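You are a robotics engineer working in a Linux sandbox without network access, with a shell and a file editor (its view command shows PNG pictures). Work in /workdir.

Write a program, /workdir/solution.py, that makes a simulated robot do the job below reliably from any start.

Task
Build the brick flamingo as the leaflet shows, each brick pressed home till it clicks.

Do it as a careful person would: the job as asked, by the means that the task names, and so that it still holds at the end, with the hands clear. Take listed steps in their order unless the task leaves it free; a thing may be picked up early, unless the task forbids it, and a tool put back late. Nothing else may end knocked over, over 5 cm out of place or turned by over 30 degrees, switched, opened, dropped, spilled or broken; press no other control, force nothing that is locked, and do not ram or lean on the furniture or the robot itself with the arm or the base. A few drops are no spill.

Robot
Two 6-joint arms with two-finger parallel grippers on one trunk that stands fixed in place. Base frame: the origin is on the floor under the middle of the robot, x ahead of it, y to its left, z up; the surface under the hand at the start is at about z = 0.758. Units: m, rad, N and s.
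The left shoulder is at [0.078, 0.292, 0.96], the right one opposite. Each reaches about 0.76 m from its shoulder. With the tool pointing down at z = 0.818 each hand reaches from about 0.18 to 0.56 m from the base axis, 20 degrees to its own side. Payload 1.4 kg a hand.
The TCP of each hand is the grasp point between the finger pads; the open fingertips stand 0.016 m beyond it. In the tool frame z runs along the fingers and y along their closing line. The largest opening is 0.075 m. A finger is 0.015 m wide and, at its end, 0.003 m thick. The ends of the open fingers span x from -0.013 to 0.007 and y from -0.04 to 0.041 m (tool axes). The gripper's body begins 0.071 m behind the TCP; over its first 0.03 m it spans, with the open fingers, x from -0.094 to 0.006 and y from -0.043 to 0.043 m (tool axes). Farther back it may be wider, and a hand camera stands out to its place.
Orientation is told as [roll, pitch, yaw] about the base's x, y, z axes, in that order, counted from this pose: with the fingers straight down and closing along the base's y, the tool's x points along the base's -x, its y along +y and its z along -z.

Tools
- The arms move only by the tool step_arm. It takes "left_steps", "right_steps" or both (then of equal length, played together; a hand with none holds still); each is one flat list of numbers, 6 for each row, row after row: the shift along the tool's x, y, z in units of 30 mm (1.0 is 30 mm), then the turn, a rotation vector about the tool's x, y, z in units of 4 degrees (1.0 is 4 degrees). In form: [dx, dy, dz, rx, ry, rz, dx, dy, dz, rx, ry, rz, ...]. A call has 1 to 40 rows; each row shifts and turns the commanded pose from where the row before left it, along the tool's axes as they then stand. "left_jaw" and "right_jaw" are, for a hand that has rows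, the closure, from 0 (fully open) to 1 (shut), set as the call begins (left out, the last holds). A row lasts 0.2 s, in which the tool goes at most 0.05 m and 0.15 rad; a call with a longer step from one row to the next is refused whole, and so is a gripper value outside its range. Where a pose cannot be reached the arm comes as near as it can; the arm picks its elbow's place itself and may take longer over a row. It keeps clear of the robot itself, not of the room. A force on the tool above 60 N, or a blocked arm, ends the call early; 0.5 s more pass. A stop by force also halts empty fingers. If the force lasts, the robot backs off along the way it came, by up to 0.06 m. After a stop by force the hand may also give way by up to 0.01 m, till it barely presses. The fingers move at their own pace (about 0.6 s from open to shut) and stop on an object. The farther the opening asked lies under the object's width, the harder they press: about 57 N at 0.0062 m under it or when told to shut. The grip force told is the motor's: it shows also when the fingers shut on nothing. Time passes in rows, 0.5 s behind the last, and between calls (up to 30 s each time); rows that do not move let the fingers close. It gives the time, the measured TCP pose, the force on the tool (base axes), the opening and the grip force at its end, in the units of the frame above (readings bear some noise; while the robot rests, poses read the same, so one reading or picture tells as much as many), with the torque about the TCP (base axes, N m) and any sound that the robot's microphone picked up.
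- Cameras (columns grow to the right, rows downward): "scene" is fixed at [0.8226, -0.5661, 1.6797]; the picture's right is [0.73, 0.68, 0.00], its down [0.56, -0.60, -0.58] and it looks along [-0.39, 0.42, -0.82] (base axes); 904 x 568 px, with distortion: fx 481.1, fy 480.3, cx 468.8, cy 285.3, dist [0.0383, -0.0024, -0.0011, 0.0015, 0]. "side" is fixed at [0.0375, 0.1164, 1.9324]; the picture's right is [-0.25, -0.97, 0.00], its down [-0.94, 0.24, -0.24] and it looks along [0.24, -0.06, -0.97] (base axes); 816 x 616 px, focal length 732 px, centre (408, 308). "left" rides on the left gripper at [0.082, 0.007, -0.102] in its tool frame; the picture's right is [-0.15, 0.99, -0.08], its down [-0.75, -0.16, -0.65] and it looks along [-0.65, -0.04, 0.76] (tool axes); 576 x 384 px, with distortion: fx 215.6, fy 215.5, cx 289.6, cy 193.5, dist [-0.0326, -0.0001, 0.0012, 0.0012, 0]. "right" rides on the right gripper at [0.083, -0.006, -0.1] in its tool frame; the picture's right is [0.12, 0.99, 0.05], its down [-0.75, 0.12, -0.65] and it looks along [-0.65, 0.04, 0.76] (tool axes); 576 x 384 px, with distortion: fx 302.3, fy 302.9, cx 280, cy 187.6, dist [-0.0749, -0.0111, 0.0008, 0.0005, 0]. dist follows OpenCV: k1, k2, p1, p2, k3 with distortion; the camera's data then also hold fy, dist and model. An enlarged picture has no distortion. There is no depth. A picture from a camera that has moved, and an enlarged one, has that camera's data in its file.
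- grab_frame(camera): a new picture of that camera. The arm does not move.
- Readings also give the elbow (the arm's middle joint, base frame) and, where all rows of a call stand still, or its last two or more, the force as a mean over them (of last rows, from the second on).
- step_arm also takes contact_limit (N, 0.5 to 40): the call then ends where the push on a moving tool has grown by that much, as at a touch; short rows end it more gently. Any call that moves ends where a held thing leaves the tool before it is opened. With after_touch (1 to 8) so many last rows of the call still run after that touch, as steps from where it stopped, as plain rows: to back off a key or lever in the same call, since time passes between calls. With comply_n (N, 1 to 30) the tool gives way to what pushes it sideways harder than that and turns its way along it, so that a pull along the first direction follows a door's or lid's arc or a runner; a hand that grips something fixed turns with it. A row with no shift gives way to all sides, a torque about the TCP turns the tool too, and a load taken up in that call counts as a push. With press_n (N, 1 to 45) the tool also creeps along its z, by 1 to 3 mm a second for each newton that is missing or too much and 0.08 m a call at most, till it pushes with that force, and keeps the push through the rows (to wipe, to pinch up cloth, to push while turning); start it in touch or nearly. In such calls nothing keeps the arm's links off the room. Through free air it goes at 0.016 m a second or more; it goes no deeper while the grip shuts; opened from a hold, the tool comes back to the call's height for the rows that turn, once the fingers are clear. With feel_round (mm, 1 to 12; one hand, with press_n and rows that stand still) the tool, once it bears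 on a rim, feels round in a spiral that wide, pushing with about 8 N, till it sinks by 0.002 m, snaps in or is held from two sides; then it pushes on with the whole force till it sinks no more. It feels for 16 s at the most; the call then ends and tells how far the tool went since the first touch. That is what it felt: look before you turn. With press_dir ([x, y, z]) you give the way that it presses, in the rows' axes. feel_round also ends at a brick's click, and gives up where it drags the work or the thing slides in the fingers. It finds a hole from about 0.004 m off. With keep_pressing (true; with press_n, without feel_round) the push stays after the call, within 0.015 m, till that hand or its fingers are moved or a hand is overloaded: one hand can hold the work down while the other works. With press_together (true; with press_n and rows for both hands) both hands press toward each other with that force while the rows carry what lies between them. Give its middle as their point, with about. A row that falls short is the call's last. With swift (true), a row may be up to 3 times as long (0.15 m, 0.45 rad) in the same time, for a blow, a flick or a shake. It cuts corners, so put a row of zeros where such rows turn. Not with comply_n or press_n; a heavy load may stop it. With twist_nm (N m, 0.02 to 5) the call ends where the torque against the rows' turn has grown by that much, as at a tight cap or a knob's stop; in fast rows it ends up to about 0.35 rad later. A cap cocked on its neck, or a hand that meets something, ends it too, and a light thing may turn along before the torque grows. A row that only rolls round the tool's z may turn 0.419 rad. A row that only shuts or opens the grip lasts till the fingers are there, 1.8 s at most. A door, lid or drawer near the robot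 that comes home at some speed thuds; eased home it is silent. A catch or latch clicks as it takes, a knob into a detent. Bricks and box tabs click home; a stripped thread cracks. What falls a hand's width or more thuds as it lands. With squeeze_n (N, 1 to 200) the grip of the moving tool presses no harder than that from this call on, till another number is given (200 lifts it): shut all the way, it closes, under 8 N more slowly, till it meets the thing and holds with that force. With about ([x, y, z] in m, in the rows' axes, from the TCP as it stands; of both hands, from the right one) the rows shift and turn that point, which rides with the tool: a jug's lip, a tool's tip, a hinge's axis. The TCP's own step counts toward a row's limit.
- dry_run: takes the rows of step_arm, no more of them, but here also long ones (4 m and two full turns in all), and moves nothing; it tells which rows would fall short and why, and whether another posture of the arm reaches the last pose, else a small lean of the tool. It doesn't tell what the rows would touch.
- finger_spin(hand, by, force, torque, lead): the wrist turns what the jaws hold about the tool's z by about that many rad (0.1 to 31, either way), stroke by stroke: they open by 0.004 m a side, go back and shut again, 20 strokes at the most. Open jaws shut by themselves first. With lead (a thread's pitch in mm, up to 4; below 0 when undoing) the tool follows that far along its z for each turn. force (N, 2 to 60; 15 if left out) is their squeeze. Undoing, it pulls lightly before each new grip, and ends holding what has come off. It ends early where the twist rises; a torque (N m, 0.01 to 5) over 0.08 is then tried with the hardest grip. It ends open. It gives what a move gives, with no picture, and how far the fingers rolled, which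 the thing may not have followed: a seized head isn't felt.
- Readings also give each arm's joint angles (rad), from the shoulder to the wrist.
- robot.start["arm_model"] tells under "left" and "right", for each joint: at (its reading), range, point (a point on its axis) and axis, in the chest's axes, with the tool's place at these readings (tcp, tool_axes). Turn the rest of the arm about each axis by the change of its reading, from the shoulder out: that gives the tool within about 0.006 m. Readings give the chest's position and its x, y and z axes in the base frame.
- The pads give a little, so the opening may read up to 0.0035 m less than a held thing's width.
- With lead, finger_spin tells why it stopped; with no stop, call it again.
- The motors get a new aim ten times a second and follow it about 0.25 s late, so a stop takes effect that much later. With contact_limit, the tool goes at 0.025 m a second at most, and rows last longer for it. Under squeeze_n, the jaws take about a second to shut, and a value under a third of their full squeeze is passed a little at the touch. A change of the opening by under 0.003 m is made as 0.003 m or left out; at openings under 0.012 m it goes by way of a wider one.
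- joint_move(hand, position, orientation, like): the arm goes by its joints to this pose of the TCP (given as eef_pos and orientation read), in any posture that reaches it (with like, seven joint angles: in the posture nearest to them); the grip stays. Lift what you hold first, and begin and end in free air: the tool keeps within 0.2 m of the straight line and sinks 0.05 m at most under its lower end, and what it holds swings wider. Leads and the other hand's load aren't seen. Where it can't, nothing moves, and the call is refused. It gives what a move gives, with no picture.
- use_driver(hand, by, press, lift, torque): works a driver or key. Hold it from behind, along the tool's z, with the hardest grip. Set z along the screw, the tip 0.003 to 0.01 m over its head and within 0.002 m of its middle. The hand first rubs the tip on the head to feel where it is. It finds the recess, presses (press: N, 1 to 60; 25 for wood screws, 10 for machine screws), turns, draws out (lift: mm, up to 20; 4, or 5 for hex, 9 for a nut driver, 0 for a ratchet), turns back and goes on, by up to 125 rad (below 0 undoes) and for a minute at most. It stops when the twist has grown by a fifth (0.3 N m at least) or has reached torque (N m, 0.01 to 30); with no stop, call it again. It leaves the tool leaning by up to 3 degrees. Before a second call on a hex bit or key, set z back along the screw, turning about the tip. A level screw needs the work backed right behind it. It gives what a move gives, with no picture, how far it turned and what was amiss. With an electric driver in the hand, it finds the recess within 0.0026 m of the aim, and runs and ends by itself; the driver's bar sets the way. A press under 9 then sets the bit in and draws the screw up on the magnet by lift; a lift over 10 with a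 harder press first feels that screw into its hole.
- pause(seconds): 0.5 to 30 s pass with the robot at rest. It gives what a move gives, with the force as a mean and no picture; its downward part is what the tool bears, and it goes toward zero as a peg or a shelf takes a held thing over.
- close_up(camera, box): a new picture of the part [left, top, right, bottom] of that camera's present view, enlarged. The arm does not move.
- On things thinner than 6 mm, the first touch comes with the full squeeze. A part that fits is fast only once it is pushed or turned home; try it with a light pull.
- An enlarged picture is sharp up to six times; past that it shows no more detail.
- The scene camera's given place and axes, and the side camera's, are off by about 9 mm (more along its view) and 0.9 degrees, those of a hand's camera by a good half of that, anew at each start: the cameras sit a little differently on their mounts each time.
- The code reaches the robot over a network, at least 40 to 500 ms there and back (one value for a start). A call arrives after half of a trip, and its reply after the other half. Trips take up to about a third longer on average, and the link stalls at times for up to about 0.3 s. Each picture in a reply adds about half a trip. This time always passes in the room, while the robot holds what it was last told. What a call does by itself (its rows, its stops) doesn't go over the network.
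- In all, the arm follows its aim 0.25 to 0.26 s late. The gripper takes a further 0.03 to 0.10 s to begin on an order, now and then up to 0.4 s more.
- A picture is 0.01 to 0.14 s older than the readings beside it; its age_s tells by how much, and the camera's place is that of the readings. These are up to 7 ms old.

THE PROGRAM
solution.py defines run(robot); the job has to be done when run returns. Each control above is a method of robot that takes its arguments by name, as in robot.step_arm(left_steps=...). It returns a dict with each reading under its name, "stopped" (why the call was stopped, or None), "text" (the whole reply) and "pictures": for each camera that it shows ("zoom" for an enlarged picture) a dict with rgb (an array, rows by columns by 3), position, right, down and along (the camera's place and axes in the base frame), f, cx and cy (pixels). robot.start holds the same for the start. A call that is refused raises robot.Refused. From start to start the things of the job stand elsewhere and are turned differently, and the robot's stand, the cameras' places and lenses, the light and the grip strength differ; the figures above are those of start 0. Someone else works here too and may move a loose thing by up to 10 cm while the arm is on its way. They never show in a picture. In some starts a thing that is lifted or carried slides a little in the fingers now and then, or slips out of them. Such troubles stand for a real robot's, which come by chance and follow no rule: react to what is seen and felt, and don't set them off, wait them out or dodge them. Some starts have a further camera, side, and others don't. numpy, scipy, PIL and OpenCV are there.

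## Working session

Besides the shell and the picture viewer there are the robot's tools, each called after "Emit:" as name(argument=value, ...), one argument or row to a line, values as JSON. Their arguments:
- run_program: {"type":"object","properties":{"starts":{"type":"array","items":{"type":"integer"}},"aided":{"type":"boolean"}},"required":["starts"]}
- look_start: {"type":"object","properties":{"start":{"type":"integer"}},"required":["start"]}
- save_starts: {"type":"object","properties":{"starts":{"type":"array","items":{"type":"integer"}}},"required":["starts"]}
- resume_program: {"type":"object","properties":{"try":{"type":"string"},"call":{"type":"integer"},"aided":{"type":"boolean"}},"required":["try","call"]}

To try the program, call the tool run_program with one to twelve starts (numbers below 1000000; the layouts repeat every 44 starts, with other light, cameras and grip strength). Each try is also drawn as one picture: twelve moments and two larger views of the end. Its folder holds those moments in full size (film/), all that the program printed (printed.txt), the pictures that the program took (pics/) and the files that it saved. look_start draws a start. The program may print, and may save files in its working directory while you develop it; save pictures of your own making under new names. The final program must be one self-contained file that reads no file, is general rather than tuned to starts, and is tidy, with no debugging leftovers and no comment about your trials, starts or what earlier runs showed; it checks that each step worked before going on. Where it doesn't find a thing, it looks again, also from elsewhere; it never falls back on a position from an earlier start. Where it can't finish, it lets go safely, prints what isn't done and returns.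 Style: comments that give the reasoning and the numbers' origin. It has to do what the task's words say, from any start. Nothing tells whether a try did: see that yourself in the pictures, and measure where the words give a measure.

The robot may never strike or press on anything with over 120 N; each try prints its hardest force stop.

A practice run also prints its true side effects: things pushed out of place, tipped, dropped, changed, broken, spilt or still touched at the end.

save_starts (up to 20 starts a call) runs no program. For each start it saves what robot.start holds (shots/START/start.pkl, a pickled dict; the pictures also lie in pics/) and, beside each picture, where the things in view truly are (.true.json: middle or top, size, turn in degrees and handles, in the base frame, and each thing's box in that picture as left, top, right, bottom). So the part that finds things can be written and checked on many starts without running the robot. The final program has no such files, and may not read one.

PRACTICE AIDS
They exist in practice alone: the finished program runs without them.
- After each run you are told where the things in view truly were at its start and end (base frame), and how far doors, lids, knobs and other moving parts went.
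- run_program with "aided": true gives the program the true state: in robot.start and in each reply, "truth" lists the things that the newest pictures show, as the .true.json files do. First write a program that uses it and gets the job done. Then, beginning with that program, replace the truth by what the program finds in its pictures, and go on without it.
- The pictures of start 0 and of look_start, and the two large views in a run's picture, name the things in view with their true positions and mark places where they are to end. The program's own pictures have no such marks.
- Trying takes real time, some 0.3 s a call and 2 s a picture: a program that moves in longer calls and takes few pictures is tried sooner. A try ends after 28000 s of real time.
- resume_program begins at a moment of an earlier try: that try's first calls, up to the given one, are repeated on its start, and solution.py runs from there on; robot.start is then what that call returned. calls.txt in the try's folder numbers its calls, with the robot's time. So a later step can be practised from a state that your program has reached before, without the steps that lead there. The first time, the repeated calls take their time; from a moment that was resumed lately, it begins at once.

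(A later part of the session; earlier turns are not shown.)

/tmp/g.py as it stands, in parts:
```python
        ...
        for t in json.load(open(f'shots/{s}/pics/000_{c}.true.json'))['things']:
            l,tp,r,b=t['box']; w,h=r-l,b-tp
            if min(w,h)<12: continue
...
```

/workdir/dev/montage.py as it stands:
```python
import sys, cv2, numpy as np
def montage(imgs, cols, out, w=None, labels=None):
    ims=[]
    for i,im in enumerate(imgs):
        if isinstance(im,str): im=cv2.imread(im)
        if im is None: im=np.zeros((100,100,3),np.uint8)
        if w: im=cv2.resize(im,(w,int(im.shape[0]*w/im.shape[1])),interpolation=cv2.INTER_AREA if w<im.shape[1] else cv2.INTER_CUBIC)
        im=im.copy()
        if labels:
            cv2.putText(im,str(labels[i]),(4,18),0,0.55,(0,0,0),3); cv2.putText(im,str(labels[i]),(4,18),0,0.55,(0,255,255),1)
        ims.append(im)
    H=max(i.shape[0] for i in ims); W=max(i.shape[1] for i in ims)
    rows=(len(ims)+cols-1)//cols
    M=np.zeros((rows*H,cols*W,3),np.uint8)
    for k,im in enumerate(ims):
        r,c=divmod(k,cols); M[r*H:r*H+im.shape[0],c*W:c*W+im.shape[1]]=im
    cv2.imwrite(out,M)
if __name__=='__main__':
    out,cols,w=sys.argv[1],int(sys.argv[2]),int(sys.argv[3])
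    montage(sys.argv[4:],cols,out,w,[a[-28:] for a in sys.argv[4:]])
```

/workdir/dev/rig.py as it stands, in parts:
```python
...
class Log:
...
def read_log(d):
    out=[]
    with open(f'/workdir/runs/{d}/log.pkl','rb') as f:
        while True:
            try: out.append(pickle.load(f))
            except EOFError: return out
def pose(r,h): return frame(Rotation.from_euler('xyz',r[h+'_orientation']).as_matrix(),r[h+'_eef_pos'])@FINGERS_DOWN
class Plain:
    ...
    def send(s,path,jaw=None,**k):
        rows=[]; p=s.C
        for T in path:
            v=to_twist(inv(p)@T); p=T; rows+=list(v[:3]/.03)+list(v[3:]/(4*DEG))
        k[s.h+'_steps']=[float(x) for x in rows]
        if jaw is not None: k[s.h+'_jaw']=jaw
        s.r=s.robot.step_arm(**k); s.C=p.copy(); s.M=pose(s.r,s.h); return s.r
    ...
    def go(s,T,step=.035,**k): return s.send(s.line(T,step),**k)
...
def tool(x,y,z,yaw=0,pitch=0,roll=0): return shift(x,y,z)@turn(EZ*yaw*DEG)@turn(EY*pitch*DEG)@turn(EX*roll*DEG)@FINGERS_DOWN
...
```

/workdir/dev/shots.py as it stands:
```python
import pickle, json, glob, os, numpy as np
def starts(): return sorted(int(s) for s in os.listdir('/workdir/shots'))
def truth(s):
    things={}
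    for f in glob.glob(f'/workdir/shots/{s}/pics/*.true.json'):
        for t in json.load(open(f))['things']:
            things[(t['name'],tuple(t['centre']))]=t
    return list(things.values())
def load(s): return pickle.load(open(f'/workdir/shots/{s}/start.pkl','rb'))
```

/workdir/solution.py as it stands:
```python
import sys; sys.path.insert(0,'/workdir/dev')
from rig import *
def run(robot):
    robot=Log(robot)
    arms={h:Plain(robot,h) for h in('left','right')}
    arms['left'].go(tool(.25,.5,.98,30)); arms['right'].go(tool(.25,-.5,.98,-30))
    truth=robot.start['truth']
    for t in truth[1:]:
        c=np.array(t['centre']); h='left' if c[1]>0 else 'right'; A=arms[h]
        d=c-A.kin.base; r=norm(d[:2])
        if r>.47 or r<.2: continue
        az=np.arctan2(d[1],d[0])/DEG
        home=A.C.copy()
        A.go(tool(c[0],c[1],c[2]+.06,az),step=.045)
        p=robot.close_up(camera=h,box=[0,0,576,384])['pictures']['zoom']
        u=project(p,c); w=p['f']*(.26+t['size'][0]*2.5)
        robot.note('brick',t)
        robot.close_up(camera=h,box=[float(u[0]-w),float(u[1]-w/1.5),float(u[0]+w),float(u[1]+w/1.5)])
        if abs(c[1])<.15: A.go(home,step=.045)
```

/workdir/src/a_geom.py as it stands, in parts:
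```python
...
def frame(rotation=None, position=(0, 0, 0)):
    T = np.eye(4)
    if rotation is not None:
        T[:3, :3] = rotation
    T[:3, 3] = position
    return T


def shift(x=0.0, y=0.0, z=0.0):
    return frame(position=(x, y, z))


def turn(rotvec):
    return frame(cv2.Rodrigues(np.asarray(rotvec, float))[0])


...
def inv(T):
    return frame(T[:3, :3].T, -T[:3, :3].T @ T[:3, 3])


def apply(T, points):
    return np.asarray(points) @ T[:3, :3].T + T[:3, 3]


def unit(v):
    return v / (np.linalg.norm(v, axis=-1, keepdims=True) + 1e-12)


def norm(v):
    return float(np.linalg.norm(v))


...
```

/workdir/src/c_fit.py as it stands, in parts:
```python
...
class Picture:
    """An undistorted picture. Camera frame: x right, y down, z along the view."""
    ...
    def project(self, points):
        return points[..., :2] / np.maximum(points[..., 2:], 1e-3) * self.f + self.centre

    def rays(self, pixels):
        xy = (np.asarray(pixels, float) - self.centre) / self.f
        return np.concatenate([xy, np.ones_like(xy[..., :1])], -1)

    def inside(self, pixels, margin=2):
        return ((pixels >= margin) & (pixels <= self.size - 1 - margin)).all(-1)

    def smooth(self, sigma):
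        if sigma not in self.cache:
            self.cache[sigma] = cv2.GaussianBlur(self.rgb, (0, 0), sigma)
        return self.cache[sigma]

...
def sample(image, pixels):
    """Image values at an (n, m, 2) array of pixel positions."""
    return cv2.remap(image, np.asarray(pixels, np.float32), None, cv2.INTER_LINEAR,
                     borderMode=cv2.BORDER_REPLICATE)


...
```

View /workdir/start0/pics/000_scene.png

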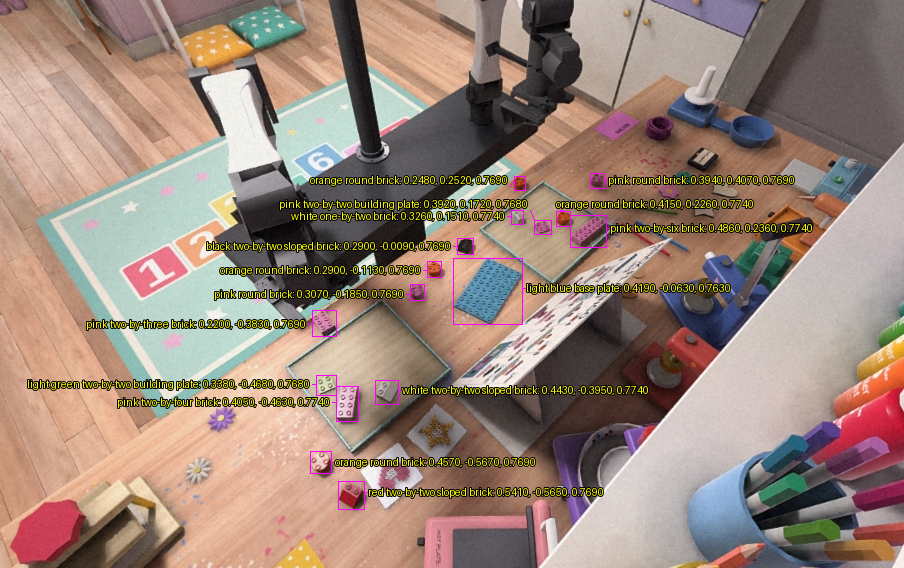

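```bash
cd /workdir && sed -i "s/            l,tp,r,b=t\['box'\]/            if 'box' not in t: continue\n            l,tp,r,b=t['box']/" /tmp/g.py && python /tmp/g.py; ls runs/007_start9 runs/007_start9/pics | head -60; python -c "
import sys; sys.path.insert(0,'dev')
from viz import *
L=read_log('007_start9')
for t in L[0][2]['truth']: print(t)
"
```

```text
bg 815 a [nan nan nan] b [nan nan nan] L [nan nan nan]
runs/007_start9:
calls.txt
film
film.png
log.pkl
pics
printed.txt
solution.py

runs/007_start9/pics:
000_left.json
000_left.png
000_right.json
000_right.png
000_scene.json
000_scene.png
000_side.json
000_side.png
005_zoom.json
005_zoom.png
006_zoom.json
006_zoom.png
008_zoom.json
008_zoom.png
009_zoom.json
009_zoom.png
011_zoom.json
011_zoom.png
012_zoom.json
012_zoom.png
014_zoom.json
014_zoom.png
015_zoom.json
015_zoom.png
018_zoom.json
018_zoom.png
019_zoom.json
019_zoom.png
021_zoom.json
021_zoom.png
022_zoom.json
022_zoom.png
024_zoom.json
024_zoom.png
025_zoom.json
025_zoom.png
028_zoom.json
028_zoom.png
029_zoom.json
029_zoom.png
032_zoom.json
032_zoom.png
033_zoom.json
033_zoom.png
037_zoom.json
037_zoom.png
038_zoom.json
038_zoom.png
040_zoom.json
040_zoom.png
{'name': 'light blue base plate', 'centre': [0.412, 0.054, 0.767], 'size': [0.16, 0.096, 0.011], 'yaw': -94.0, 'tilt': 0, 'foot_top_z': [0.762, 0.772]}
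{'name': 'light green two-by-two building plate', 'centre': [0.375, 0.296, 0.772], 'size': [0.032, 0.032, 0.011], 'yaw': 152.0, 'tilt': 0, 'foot_top_z': [0.767, 0.777]}
{'name': 'orange round brick', 'centre': [0.329, 0.317, 0.778], 'size': [0.032, 0.032, 0.023], 'yaw': -146.0, 'tilt': 0, 'foot_top_z': [0.767, 0.79]}
{'name': 'orange round brick', 'centre': [0.238, 0.269, 0.773], 'size': [0.032, 0.032, 0.023], 'yaw': 121.0, 'tilt': 0, 'foot_top_z': [0.762, 0.785]}
{'name': 'orange round brick', 'centre': [0.281, -0.427, 0.773], 'size': [0.032, 0.032, 0.023], 'yaw': 144.0, 'tilt': 0, 'foot_top_z': [0.762, 0.785]}
{'name': 'orange round brick', 'centre': [0.481, -0.064, 0.773], 'size': [0.032, 0.032, 0.023], 'yaw': -72.0, 'tilt': 0, 'foot_top_z': [0.762, 0.785]}
{'name': 'pink two-by-six brick', 'centre': [0.451, 0.268, 0.778], 'size': [0.096, 0.032, 0.023], 'yaw': 105.0, 'tilt': 0, 'foot_top_z': [0.767, 0.79]}
{'name': 'pink two-by-four brick', 'centre': [0.462, -0.314, 0.778], 'size': [0.064, 0.032, 0.023], 'yaw': 180.0, 'tilt': 0, 'foot_top_z': [0.767, 0.79]}
{'name': 'white two-by-two sloped brick', 'centre': [0.532, 0.346, 0.773], 'size': [0.032, 0.032, 0.023], 'yaw': -149.0, 'tilt': 0, 'foot_top_z': [0.762, 0.785]}
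{'name': 'pink round brick', 'centre': [0.241, 0.473, 0.773], 'size': [0.032, 0.032, 0.023], 'yaw': -93.0, 'tilt': 0, 'foot_top_z': [0.762, 0.785]}
{'name': 'red two-by-two sloped brick', 'centre': [0.386, -0.234, 0.778], 'size': [0.032, 0.032, 0.023], 'yaw': -90.0, 'tilt': 0, 'foot_top_z': [0.767, 0.79]}
{'name': 'pink round brick', 'centre': [0.463, -0.138, 0.778], 'size': [0.032, 0.032, 0.023], 'yaw': 24.0, 'tilt': 0, 'foot_top_z': [0.767, 0.79]}
{'name': 'pink two-by-three brick', 'centre': [0.32, -0.062, 0.773], 'size': [0.048, 0.032, 0.023], 'yaw': -2.0, 'tilt': 0, 'foot_top_z': [0.762, 0.785]}
{'name': 'white one-by-two brick', 'centre': [0.357, 0.227, 0.778], 'size': [0.032, 0.016, 0.023], 'yaw': 79.0, 'tilt': 0, 'foot_top_z': [0.767, 0.79]}
{'name': 'black two-by-two sloped brick', 'centre': [0.259, 0.083, 0.773], 'size': [0.032, 0.032, 0.023], 'yaw': 175.0, 'tilt': 0, 'foot_top_z': [0.762, 0.785]}
{'name': 'pink two-by-two building plate', 'centre': [0.262, -0.006, 0.767], 'size': [0.032, 0.032, 0.011], 'yaw': 39.0, 'tilt': 0, 'foot_top_z': [0.762, 0.772]}
numpy/_core/fromnumeric.py:3860: RuntimeWarning: Mean of empty slice.
  return _methods._mean(a, axis=axis, dtype=dtype,
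numpy/_core/_methods.py:136: RuntimeWarning: invalid value encountered in divide
  ret = um.true_divide(
Traceback (most recent call last):
  File "/tmp/g.py", line 22, in <module>
    for x,y in zip(a,b): cv2.circle(im,(int(250+x*900),int(500-y*900)),1,col[k],-1)
                                        ~~~^^^^^^^^^^^
ValueError: cannot convert float NaN to integer
```

```bash
cd /workdir && python -c "
import sys; sys.path.insert(0,'dev')
from viz import *
L=read_log('006_start9')
ims=[]
for i,(n,k,r) in enumerate(L[-12:]):
    print(n,{a:(b if not isinstance(b,list) else len(b)) for a,b in k.items()} if isinstance(k,dict) else k)
    if n=='close_up': ims.append(r['pictures']['zoom']['rgb'][...,::-1])
montage(ims,2,'view/m1.png')
print(L[-3][2]['text'] if L[-3][0]=='step_arm' else L[-2][2]['text'])
"; cat runs/006_start9/solution.py
```

```text
step_arm {'right_steps': 72}
step_arm {'left_steps': 84, 'left_jaw': 0}
step_arm {'right_steps': 54, 'right_jaw': 1}
grab_frame {'camera': 'left'}
close_up {'camera': 'left', 'box': 4}
step_arm {'right_steps': 84, 'right_jaw': 0.58}
grab_frame {'camera': 'left'}
close_up {'camera': 'left', 'box': 4}
step_arm {'right_steps': 6, 'right_jaw': 1}
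grab_frame {'camera': 'left'}
close_up {'camera': 'left', 'box': 4}
step_arm {'right_steps': 84, 'right_jaw': 0}
3.12 times; it has an f, cx and cy of its own
import sys; sys.path.insert(0,'/workdir/dev')
from rig import *
def run(robot):
    robot=Log(robot)
    L,R=Plain(robot,'left'),Plain(robot,'right')
    pl=np.array([t for t in robot.start['truth'] if 'base' in t['name']][0]['centre'])
    rng=np.random.default_rng(0)
    for A,sg in((L,1),(R,-1)):
        home=A.C.copy(); n=0
        while n<14:
            yaw=-sg*rng.uniform(0,115); pitch=rng.uniform(-30,10); roll=rng.uniform(-15,15)
            T=tool(0,0,0,yaw,pitch,roll)
            d=T[:3,:3]@unit(np.array([-.3,0,1])); dist=rng.uniform(.2,.3)
            T[:3,3]=pl-d*dist-T[:3,:3]@[.082,0,-.1]
            q=A.kin.inverse(np.array(A.line(T)))
            if np.isnan(q).any() or (q<A.kin.limits[:,0]+.05).any() or (q>A.kin.limits[:,1]-.05).any() or q[:,2].min()<-1.1 or T[2,3]<.82 or T[0,3]>pl[0]+.01: continue
            A.go(T); n+=1
            print(A.h,A.err(),(A.kin.inverse(A.M)-q[-1])*1000)
            robot.close_up(camera=A.h,box=[120,0,456,224])
        # dither tests
        T=tool(pl[0]-.04,pl[1]+sg*.06,.84,-sg*80,-10)
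        A.go(T)
        for amp,dec,rep in[(.02,.7,1),(.02,.7,1),(.02,.85,1),(.02,.85,1),(.015,.7,2),(.015,.7,2)]:
            T=shift(*rng.uniform(-.006,.006,3))@T
            q=A.kin.inverse(T); path=[]; a=amp; k=1
            while a>.002:
                path+=[A.kin.forward(q+k*a*np.array([1,1,-1,1,1,1]))]*rep; k=-k; a*=dec
            A.send(path+[T]); print('dither',amp,dec,rep,len(path),A.err(),(A.kin.inverse(A.M)-q)*1000,A.r[A.h+'_wrist_force'])
            robot.close_up(camera=A.h,box=[120,0,456,224])
        # ramp in joint space
        for a in [.03,.015,0,-.015,-.03,-.025,-.02,-.015,-.01,-.005,0,.015,.03,0]:
            qq=q+a*np.array([1,1,-1,1,1,1]); A.send([A.kin.forward(qq)]*2); print('ramp',a,(A.kin.inverse(A.M)-qq)*1000,A.r[A.h+'_wrist_force'])
            robot.close_up(camera=A.h,box=[120,0,456,224])
        A.go(home)
    # look at the right fingers with the left camera
    L.go(tool(.33,.06,.90,-90,-35),jaw=0)
    for yaw,jaw in((0,1),(90,.58),(90,1)):
        R.go(tool(.33,-.10,.84,yaw),jaw=jaw)
        p=robot.grab_frame(camera='left')['pictures']['left']
        u=project(p,apply(R.M,[0,0,-.03]))
        robot.close_up(camera='left',box=[int(u[0]-90),int(u[1]-60),int(u[0]+90),int(u[1]+60)])
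    R.go(tool(.3,-.3,.95,0),jaw=0)
```

View /workdir/view/m1.png

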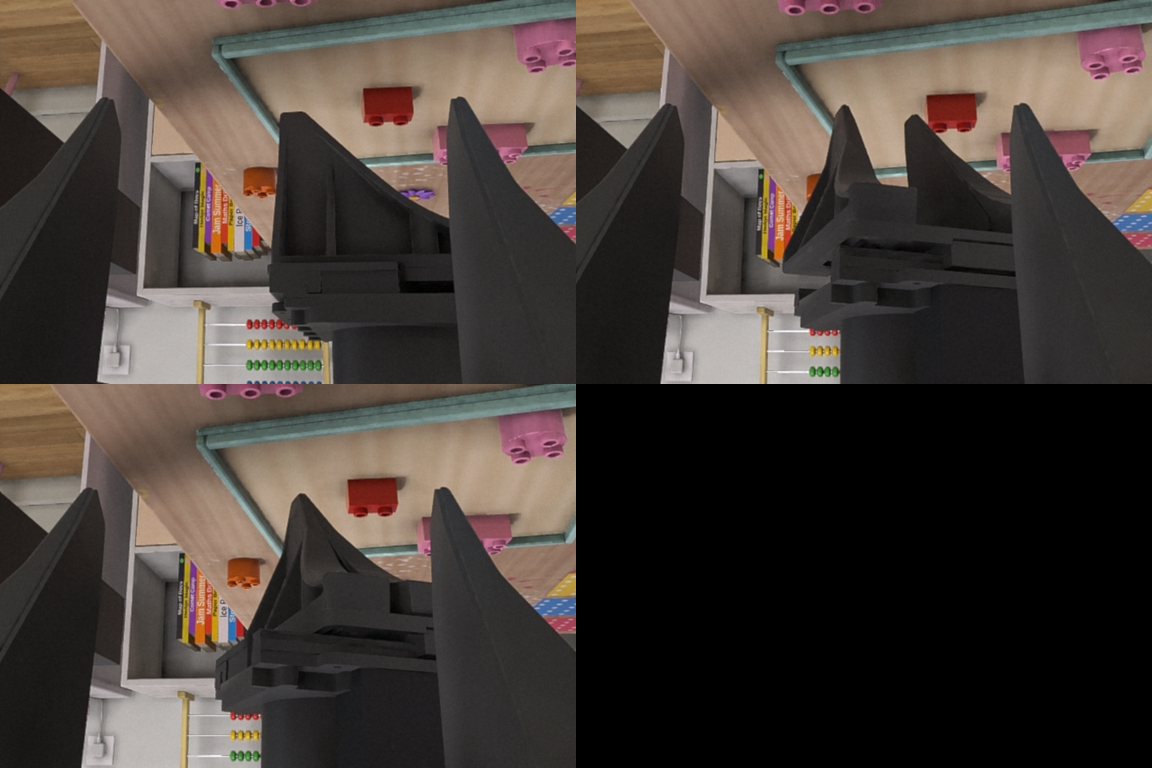

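```bash
cd /workdir && cat >> dev/viz.py <<'EOF'
def undistorted(p,k=1):
    K=np.array([[p['f'],0,p['cx']-.5],[0,p.get('fy',p['f']),p['cy']-.5],[0,0,1]]); N=K.copy(); N[1,1]=N[0,0]
    N[:2,:2]*=k; N[:2,2]=(N[:2,2]+.5)*k-.5; h,w=p['rgb'].shape[:2]
    m=cv2.initUndistortRectifyMap(K,np.array(p.get('dist',[0.]*5),float),None,N,(w*k,h*k),cv2.CV_32FC1)
    return dict(p,rgb=cv2.remap(np.asarray(p['rgb']),*m,cv2.INTER_CUBIC),f=p['f']*k,cx=p['cx']*k,cy=p['cy']*k)
EOF
cat > /tmp/h.py <<'EOF'
import sys; sys.path.insert(0,'dev')
from viz import *
import shots
# back-project finger silhouettes: outer edge on plane x=6.5, inner edge on plane |y|=37.5
outer=np.zeros((500,300)); inner=np.zeros((500,500)); tips=[]
for s in shots.starts():
    d=shots.load(s)
    for h in('left','right'):
        pic=Picture(undistorted(d['pictures'][h],2)); M=inv(pose(d,h))@pic.told
        g=pic.rgb.mean(2); P=[]
        for sg in(1,-1):
            u=pic.project(apply(inv(M),[.0063,sg*.039,.016])); b=pic.project(apply(inv(M),[-.01,sg*.045,-.02]))
            dark=np.median(g[int(b[1])-3:int(b[1])+4,int(b[0])-3:int(b[0])+4]); bg=np.median(g[int(u[1])-60:int(u[1])-30,int(u[0])-20:int(u[0])+20])
            if bg<dark*1.8+10: continue
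            lab,n=ndimage.label(g<(dark*1.2+bg)/2.2); m=lab==lab[int(b[1]),int(b[0])]
            m[:,:max(0,int(u[0])-50)]=0; m[:,int(u[0])+50:]=0
            ys,xs=np.nonzero(m); top=ys.min()
            if abs(top-u[1])>50: continue
            P.append([xs[ys<=top+2].mean(),top])
        if len(P)==2:
            r=pic.rays(P)@M[:3,:3].T
            # depth so that separation along y is 78 mm
            A=np.c_[r[0],-r[1]]; t=np.linalg.lstsq(A,[0,.078,0],rcond=None)[0]
            tips.append(np.r_[(M[:3,3]+(r[0]*t[0]+r[1]*t[1])/2)/MM,d[h+'_finger_gap']/MM])
tips=np.array(tips); print(len(tips),np.median(tips,0),tips.mean(0),tips.std(0)); print(tips[:30].T)
EOF
python /tmp/h.py
```

```text
73 [ 7.83  0.69 14.06 75.  ] [ 8.1   0.55 13.8  74.99] [7.59 4.11 9.83 0.06]
[[ 14.09  16.71   7.85   6.78   1.28   5.53  11.95   9.04  -4.4    8.2    1.38  10.06   2.5    3.23  15.06   0.78  15.29   4.7   11.27   8.06  22.5   19.93  -0.14
   11.97  18.07  -8.19   5.93  14.69   2.11   7.5 ]
 [  4.35   6.16   2.05  -5.07  -2.35   6.17  -0.34  -0.12   8.3    0.13  -2.7   -0.61   2.01   0.33   1.83   1.51   8.05  -0.81   9.87 -10.57   4.87   1.18  -1.88
    1.58  -1.91  -0.96   6.39  -1.23  -0.79   4.71]
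 [  8.46   4.51  20.    14.75  26.61  11.91  -1.04  12.98  23.36  11.72  24.43  14.72  11.88  17.63  10.2   18.98   2.73  20.7    7.35  24.03  -7.79   0.66  17.47
   18.98   0.5   35.4   11.35  10.09  17.56  17.53]
 [ 75.    75.1   75.1   75.    75.    75.1   75.    74.9   74.9   75.    75.    75.    75.    74.9   74.9   75.    75.    75.    75.    75.    75.    75.    75.
   75.    74.9   74.9   75.    75.    75.    75.  ]]
```

```bash
cd /workdir && cat > solution.py <<'EOF'
import sys; sys.path.insert(0,'/workdir/dev')
from rig import *
def run(robot):
    robot=Log(robot)
    arms={h:Plain(robot,h) for h in('left','right')}
    for h,sg in(('left',1),('right',-1)):
        A=arms[h]; A.go(tool(.45,sg*.3,.92,0,-15))
        for jaw in(0,.5,1):
            A.send([A.C]*4,jaw=jaw)
            p=robot.start['pictures'][h]; M=inv(pose(robot.start,h))@frame(np.array([p['right'],p['down'],p['along']]).T,p['position'])
            X=apply(inv(M),[0,0,0]); u=X[:2]/X[2]*p['f']+[p['cx'],p['cy']]; w=p['f']*(.42 if jaw==0 else .27)
            robot.close_up(camera=h,box=[float(u[0]-w),float(u[1]-w/1.5),float(u[0]+w),float(u[1]+w/1.5)])
EOF
```

```text
(no output)
```

Emit:
run_program(
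  starts=[9,11],
)

```text
start 9: the program ran to its end; ended at 13 s after 14 calls; force stops 0; side effects: none; picture: runs/008_start9/film.png
truly, at the start (base frame, m): light blue base plate middle [0.412, 0.054, 0.767], turned -94.0 degrees; light green two-by-two building plate middle [0.375, 0.296, 0.772], turned 152.0 degrees; orange round brick middle [0.329, 0.317, 0.778], turned -146.0 degrees; orange round brick middle [0.238, 0.269, 0.773], turned 121.0 degrees; orange round brick middle [0.281, -0.427, 0.773], turned 144.0 degrees; orange round brick middle [0.481, -0.064, 0.773], turned -72.0 degrees; pink two-by-six brick middle [0.451, 0.268, 0.778], turned 105.0 degrees; pink two-by-four brick middle [0.462, -0.314, 0.778], turned 180.0 degrees; white two-by-two sloped brick middle [0.532, 0.346, 0.773], turned -149.0 degrees; pink round brick middle [0.241, 0.473, 0.773], turned -93.0 degrees; red two-by-two sloped brick middle [0.386, -0.234, 0.778], turned -90.0 degrees; pink round brick middle [0.463, -0.138, 0.778], turned 24.0 degrees; pink two-by-three brick middle [0.32, -0.062, 0.773], turned -2.0 degrees; white one-by-two brick middle [0.357, 0.227, 0.778], turned 79.0 degrees; black two-by-two sloped brick middle [0.259, 0.083, 0.773], turned 175.0 degrees; pink two-by-two building plate middle [0.262, -0.006, 0.767], turned 39.0 degrees
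truly, at the end (base frame, m): light blue base plate middle [0.412, 0.054, 0.767], turned -94.0 degrees; light green two-by-two building plate middle [0.375, 0.296, 0.772], turned 152.0 degrees; orange round brick middle [0.329, 0.317, 0.778], turned -146.0 degrees; orange round brick middle [0.238, 0.269, 0.773], turned 121.0 degrees; orange round brick middle [0.281, -0.427, 0.773], turned 144.0 degrees; orange round brick middle [0.481, -0.064, 0.773], turned -72.0 degrees; pink two-by-six brick middle [0.451, 0.268, 0.778], turned 105.0 degrees; pink two-by-four brick middle [0.462, -0.314, 0.778], turned 180.0 degrees; white two-by-two sloped brick middle [0.532, 0.346, 0.773], turned -149.0 degrees; pink round brick middle [0.241, 0.473, 0.773], turned -93.0 degrees; red two-by-two sloped brick middle [0.386, -0.234, 0.778], turned -90.0 degrees; pink round brick middle [0.463, -0.138, 0.778], turned 24.0 degrees; pink two-by-three brick middle [0.32, -0.062, 0.773], turned -2.0 degrees; white one-by-two brick middle [0.357, 0.227, 0.778], turned 79.0 degrees; black two-by-two sloped brick middle [0.259, 0.083, 0.773], turned 175.0 degrees; pink two-by-two building plate middle [0.262, -0.006, 0.767], turned 39.0 degrees

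start 11: the program ran to its end; ended at 18 s after 14 calls; force stops 0; side effects: none; picture: runs/008_start11/film.png
truly, at the start (base frame, m): light blue base plate middle [0.422, 0.031, 0.768], turned -104.0 degrees; light green two-by-two building plate middle [0.485, 0.271, 0.773], turned -110.0 degrees; orange round brick middle [0.469, 0.209, 0.779], turned 24.0 degrees; orange round brick middle [0.419, 0.329, 0.779], turned 116.0 degrees; orange round brick middle [0.444, -0.55, 0.774], turned -170.0 degrees; orange round brick middle [0.323, -0.021, 0.774], turned -179.0 degrees; pink two-by-six brick middle [0.307, 0.19, 0.774], turned 68.0 degrees; pink two-by-four brick middle [0.539, -0.322, 0.774], turned 72.0 degrees; white two-by-two sloped brick middle [0.299, -0.33, 0.779], turned -1.0 degrees; pink round brick middle [0.488, 0.133, 0.774], turned 46.0 degrees; red two-by-two sloped brick middle [0.578, 0.358, 0.779], turned 18.0 degrees; pink round brick middle [0.36, -0.101, 0.774], turned -86.0 degrees; pink two-by-three brick middle [0.372, -0.332, 0.779], turned 68.0 degrees; white one-by-two brick middle [0.346, 0.324, 0.774], turned 167.0 degrees; black two-by-two sloped brick middle [0.313, 0.074, 0.774], turned -19.0 degrees; pink two-by-two building plate middle [0.248, -0.326, 0.768], turned 104.0 degrees
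truly, at the end (base frame, m): light blue base plate middle [0.422, 0.031, 0.768], turned -104.0 degrees; light green two-by-two building plate middle [0.485, 0.271, 0.773], turned -110.0 degrees; orange round brick middle [0.469, 0.209, 0.779], turned 24.0 degrees; orange round brick middle [0.419, 0.329, 0.779], turned 116.0 degrees; orange round brick middle [0.444, -0.55, 0.774], turned -170.0 degrees; orange round brick middle [0.323, -0.021, 0.774], turned -179.0 degrees; pink two-by-six brick middle [0.307, 0.19, 0.774], turned 68.0 degrees; pink two-by-four brick middle [0.539, -0.322, 0.774], turned 72.0 degrees; white two-by-two sloped brick middle [0.299, -0.33, 0.779], turned -1.0 degrees; pink round brick middle [0.488, 0.133, 0.774], turned 46.0 degrees; red two-by-two sloped brick middle [0.578, 0.358, 0.779], turned 18.0 degrees; pink round brick middle [0.36, -0.101, 0.774], turned -86.0 degrees; pink two-by-three brick middle [0.372, -0.332, 0.779], turned 68.0 degrees; white one-by-two brick middle [0.346, 0.324, 0.774], turned 167.0 degrees; black two-by-two sloped brick middle [0.313, 0.074, 0.774], turned -19.0 degrees; pink two-by-two building plate middle [0.248, -0.326, 0.768], turned 104.0 degrees
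```

```bash
cd /workdir && python -c "
import sys; sys.path.insert(0,'dev')
from viz import *
ims=[]
for d in ('008_start9','008_start11'):
  for n,k,r in read_log(d):
    if n=='close_up': ims.append(r['pictures']['zoom']['rgb'][...,::-1])
montage(ims,3,'view/m1.png',w=480)
"
```

```text
(no output)
```

View /workdir/view/m1.png

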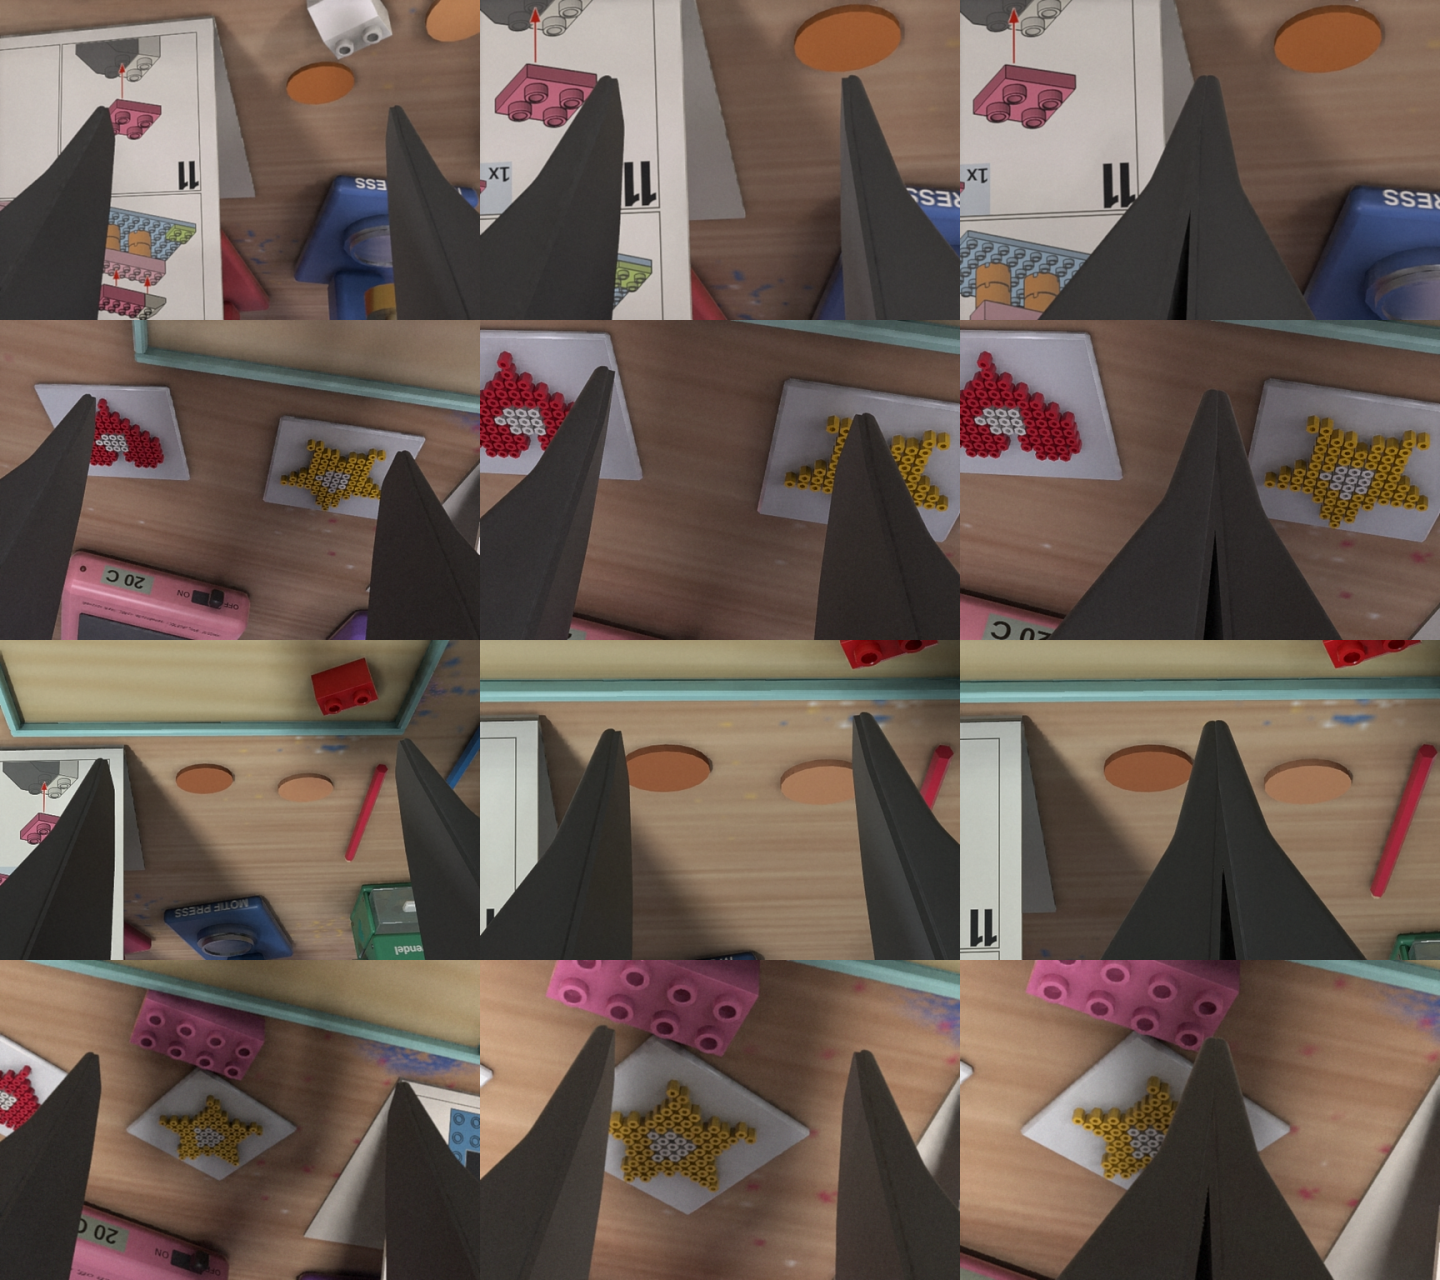

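```bash
cd /workdir && cat > /tmp/h.py <<'EOF'
import sys; sys.path.insert(0,'dev')
from viz import *
obs=[]; cams=[]
hand={0:[(105,107),(397,106)],1:[(90,395-320),(404,451-320)],2:[(104,758-640),(403,740-640)],3:[(93,1052-960),(403,1081-960)]}
for d in ('008_start9','008_start11'):
  for n,k,r in read_log(d):
    if n=='step_arm': last=r
    if n=='close_up':
        h=k['camera']; pic=Picture(r['pictures']['zoom']); gap=last[h+'_finger_gap']
        if gap>.07:
            M=inv(pose(last,h))@pic.told; P=np.array(hand[len(cams)])*1.2
            ry=pic.rays(P)@M[:3,:3].T; t=np.linalg.lstsq(np.c_[ry[1],-ry[0]],[0,.078,0],rcond=None)[0]
            c=M[:3,3]+(ry[1]*t[0]+ry[0]*t[1])/2; cams.append((M,np.array([.0063,0,.016])-c))
        obs.append((len(cams)-1,pic,gap))
def lines(x,gap):
    t0,t1,t2,t3,z1,xa,xb,xc,yc,xo=x
    N=[(xo,t3,-22),(xo,t2,-10),(xo,t1,z1),(6.3,t0,16),(6.3,0,16),(xa,0,16),(xb,0,0),(xc,yc,-20)]
    cnt=[12,12,14,2,8,14,14]
    if gap<.01: N=N[:5]
    P=[];D=[]
    for sg in(1,-1):
        n=np.array(N)*MM; n[:,1]=sg*(n[:,1]+gap/2)
        for a,b,c in zip(n,n[1:],cnt):
            s=(np.arange(c)[:,None]+1)/(c+1); P.append(a+s*(b-a)); D.append(np.tile(sg*(b-a),(c,1)))
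    return np.vstack(P),np.vstack(D)
x=np.r_[2.5,6.5,11,18,1,-5,-20,-40,0,6.3,np.concatenate([np.r_[c[1]/MM,0,0,0] for c in cams])]
def proj(x,o):
    c,pic,gap=o; v=x[10+6*c:16+6*c]; M=shift(*v[:3]*MM)@cams[c][0]@turn(v[3:]*DEG)
    P,D=lines(x[:10],gap); u=pic.project(apply(inv(M),P)); d=unit(pic.project(apply(inv(M),P+D*.01))-u)
    return u,d[:,::-1]*[1,-1]
for reach in(14,10,6,4,3,3):
    tg=[]
    for o in obs:
        u,n=proj(x,o); s=np.arange(-reach,reach+.1,.25); g=sample(o[1].smooth(.8),u[:,None]+s[:,None]*n[:,None])
        dg=np.linalg.norm(g[:,4:]-g[:,:-4],axis=2); k=dg.argmax(1); w=(dg.max(1)>4)*o[1].inside(u)
        tg.append((u+s[2:-2][k][:,None]*n,n,w))
    def res(x):
        r=[((proj(x,o)[0]-t)*n).sum(1)*w for o,(t,n,w) in zip(obs,tg)]
        return np.r_[np.concatenate(r),x[10:].reshape(4,6)[:,3:].ravel()/.15]
    s=optimize.least_squares(res,x,loss='soft_l1',f_scale=.7); x=s.x
    print(np.median(np.abs(s.fun)),x[:10])
print(x[10:].reshape(4,6),[o[2] for o in obs])
ims=[]
for o in obs:
    im=o[1].rgb[...,::-1].astype(np.uint8).copy()
    for u in proj(x,o)[0]: cv2.circle(im,(int(u[0]*16),int(u[1]*16)),14,(0,255,0),-1,cv2.LINE_AA,4)
    ims.append(im)
montage(ims[3:9],3,'view/m1.png',w=480)
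EOF
python /tmp/h.py; python /tmp/c.py | grep -v '^ \[' | grep -v '^1 '
```

```text
0.5906630180637302 [  2.55   6.52  11.28  19.42  -0.24  -5.91 -18.87 -39.99   2.02   5.18]
0.4620858029457544 [  2.49   6.73  10.55  19.69  -2.85  -5.74 -18.94 -37.9    1.6    5.46]
0.2752440705214997 [  2.6    7.02  10.41  19.63  -4.39  -5.49 -18.97 -38.49   1.73   5.43]
0.2065238517309121 [  2.84   7.3   10.62  19.54  -5.21  -5.03 -18.51 -38.5    1.8    5.35]
0.15990649582971303 [  2.86   7.47  10.69  18.86  -6.32  -4.81 -18.7  -38.65   1.79   5.35]
0.1699240139520874 [  2.87   7.54  10.54  18.82  -7.25  -4.81 -18.63 -39.28   1.87   5.48]
[[ 4.37  0.88 -0.   -0.75 -0.54  0.6 ]
 [ 0.4  -1.56 -0.1   0.15  0.06  0.32]
 [ 5.37 -3.11 -0.2  -0.43  0.01  0.25]
 [-0.49  0.1   1.19  0.78 -0.58 -0.28]] [0.0749, 0.0378, 0.0, 0.0749, 0.0378, 0.0, 0.075, 0.0381, 0.0, 0.075, 0.0381, 0.0]
== 006_start0 left mount spread [0.27 0.49 0.26 2.17 1.22 1.36]
0 rms [16.52  0.91  0.97  0.08  0.14  0.15] dq [ 0.98  0.03  0.43 -2.57 -0.91  0.89] mount [-3.51 -1.39 -0.22] [0.03 0.02 0.09] flex [0. 0. 0. 0. 0. 0.]
== 006_start0 right mount spread [0.31 0.25 0.26 1.11 1.07 1.19]
0 rms [16.24  0.55  0.51  0.06  0.12  0.12] dq [-0.89  0.2   0.16  1.81  0.89  0.37] mount [-0.11 -2.66  1.85] [0.11 0.13 0.09] flex [0. 0. 0. 0. 0. 0.]
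== 006_start9 left mount spread [0.18 0.21 0.19 0.79 0.83 0.53]
0 rms [0.62 0.64 0.56 0.11 0.17 0.16] dq [-0.72 -0.1   0.65 -1.01  1.84 -1.87] mount [-1.45  0.91 -3.33] [-0.06 -0.08  0.08] flex [0. 0. 0. 0. 0. 0.]
== 006_start9 right mount spread [0.26 0.36 0.2  1.86 0.79 0.94]
0 rms [1.18 0.84 1.02 0.21 0.18 0.16] dq [ 0.83  1.   -1.63  1.48 -3.09  3.25] mount [-1.41 -0.81 -0.17] [ 0.19 -0.04 -0.15] flex [0. 0. 0. 0. 0. 0.]
[[62.51 -1.34 -0.63 -0.24 -0.02  0.32]
== 006_start11 left mount spread [0.29 0.27 0.21 1.   1.32 0.91]
0 rms [0.87 0.43 0.75 0.11 0.1  0.13] dq [-1.13 -0.35  0.5  -3.58  1.44 -1.07] mount [-4.38 -0.06 -5.34] [0.07 0.06 0.21] flex [0. 0. 0. 0. 0. 0.]
== 006_start11 right mount spread [0.3  0.32 0.28 0.83 1.73 1.21]
0 rms [1.   3.21 0.71 0.2  0.07 0.16] dq [ 0.19  0.88 -0.6   5.33 -0.12  0.63] mount [-0.46 -2.96  3.82] [ 0.36 -0.45 -0.33] flex [-0.  0.  0.  0.  0.  0.]
```

View /workdir/view/m1.png

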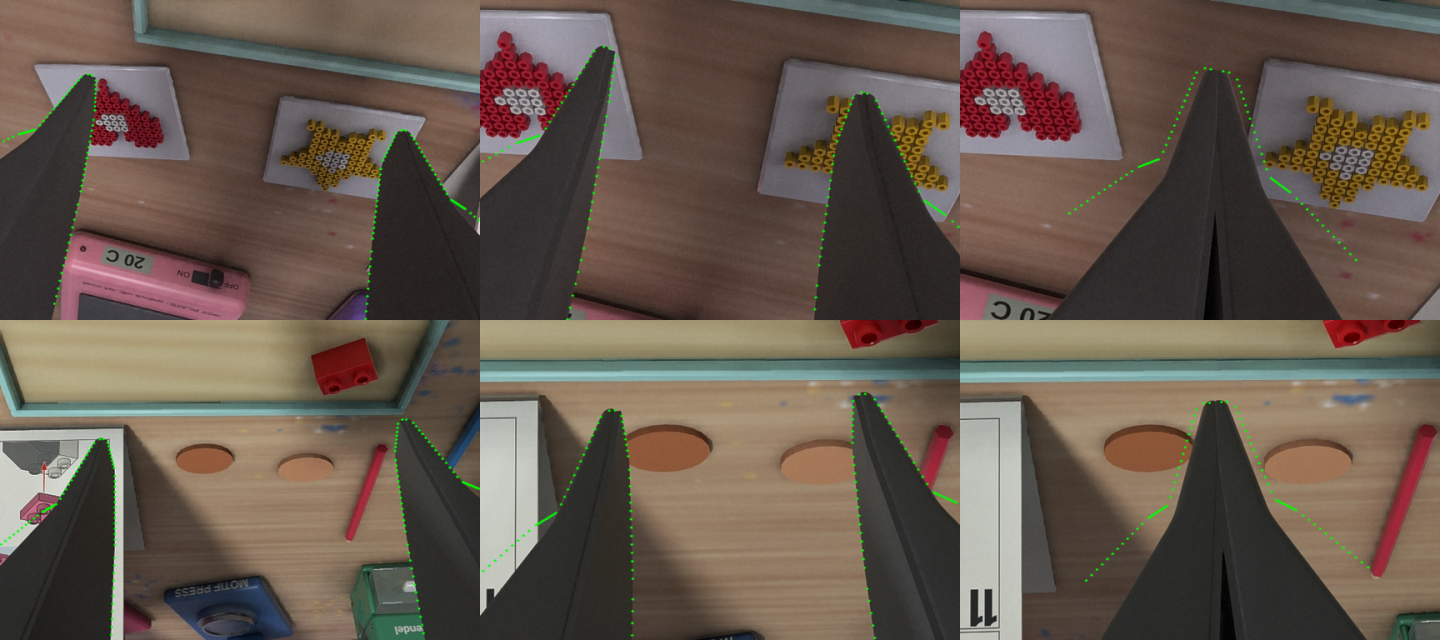

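```bash
cd /workdir
python - <<'EOF'
import sys; sys.path.insert(0,'dev')
from viz import *
import shots
for c in('scene','side'):
    v=np.array([np.r_[p['position'],p['f'],p['rgb'].shape[1::-1]] for p in (shots.load(s)['pictures'][c] for s in shots.starts())]); print(c,v.min(0),np.median(v,0),v.max(0)); print(v[:12])
EOF
cat > solution.py <<'EOF'
import sys; sys.path.insert(0,'/workdir/dev')
from rig import *
def run(robot):
    robot=Log(robot)
    arms={h:Plain(robot,h) for h in('left','right')}
    arms['left'].go(tool(.1,.55,1.05,80)); arms['right'].go(tool(.1,-.55,1.05,-80))
    for cam in('scene','side'):
        p=robot.start['pictures'].get(cam)
        if p is None: continue
        H,W=p['rgb'].shape[:2]
        G=np.array([(x,y,.775) for x in np.arange(.17,.76,.02) for y in np.arange(-.72,.73,.02)])
        U=project(p,G); ok=(U>0).all(1)&(U<[W,H]).all(1); G,U=G[ok],U[ok]; depth=(G-p['position'])@p['along']
        todo=np.ones(len(G),bool)
        while todo.any():
            zoom=np.minimum(depth/p['f']/.00065,6); half=np.c_[W/2/zoom,H/2/zoom]; C=np.clip(U,half,[W,H]-half); m=(.035*p['f']/depth)[None,:,None]
            lo=np.where(C-half<1,-999,C-half)[:,None]; hi=np.where(C+half>np.array([W,H])-1,9999,C+half)[:,None]
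            cover=((U[None]-m>lo)&(U[None]+m<hi)).all(2)&todo
            first=np.flatnonzero(todo)[np.argmin((U[:,1]+.2*U[:,0])[todo])]
            k=np.argmax(cover.sum(1)*cover[:,first]); todo&=~cover[k]; todo[first]=False
            robot.close_up(camera=cam,box=[float(x) for x in np.r_[C[k]-half[k],C[k]+half[k]]])
EOF
```

```text
scene [ -0.22  -1.47   1.38 481.1  904.   568.  ] [  0.7    0.02   1.59 648.65 904.   568.  ] [  1.03   1.14   2.04 785.5  904.   568.  ]
[[  0.82  -0.57   1.68 481.1  904.   568.  ]
 [  0.64  -0.76   1.43 533.4  904.   568.  ]
 [  0.08  -0.94   1.44 660.1  904.   568.  ]
 [  0.67   0.94   1.95 696.8  904.   568.  ]
 [  0.55   0.88   1.56 514.3  904.   568.  ]
 [  0.74   0.62   1.59 575.7  904.   568.  ]
 [ -0.02  -1.47   1.84 762.4  904.   568.  ]
 [  0.59  -0.63   1.55 609.9  904.   568.  ]
 [  0.52   1.12   1.83 762.4  904.   568.  ]
 [  0.79   1.03   1.62 770.1  904.   568.  ]
 [  1.    -0.18   1.52 713.2  904.   568.  ]
 [  0.72  -0.56   1.7  542.1  904.   568.  ]]
side [ -0.25  -0.97   1.11 526.1  816.   616.  ] [  0.15  -0.07   1.86 724.   816.   616.  ] [  0.72   1.32   2.04 846.2  816.   616.  ]
[[  0.04   0.12   1.93 731.9  816.   616.  ]
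 [  0.2   -0.06   1.88 669.1  816.   616.  ]
 [  0.45  -0.23   1.9  536.1  816.   616.  ]
 [  0.05   0.11   1.87 750.5  816.   616.  ]
 [  0.18   0.19   1.86 602.9  816.   616.  ]
 [  0.23  -0.23   1.83 639.   816.   616.  ]
 [  0.68  -0.28   1.86 706.6  816.   616.  ]
 [  0.11  -0.18   1.83 696.5  816.   616.  ]
 [  0.08  -0.13   1.92 759.4  816.   616.  ]
 [  0.1   -0.23   1.86 843.1  816.   616.  ]
 [ -0.05  -0.74   1.89 826.7  816.   616.  ]
 [  0.07  -0.3    1.84 729.5  816.   616.  ]]
```

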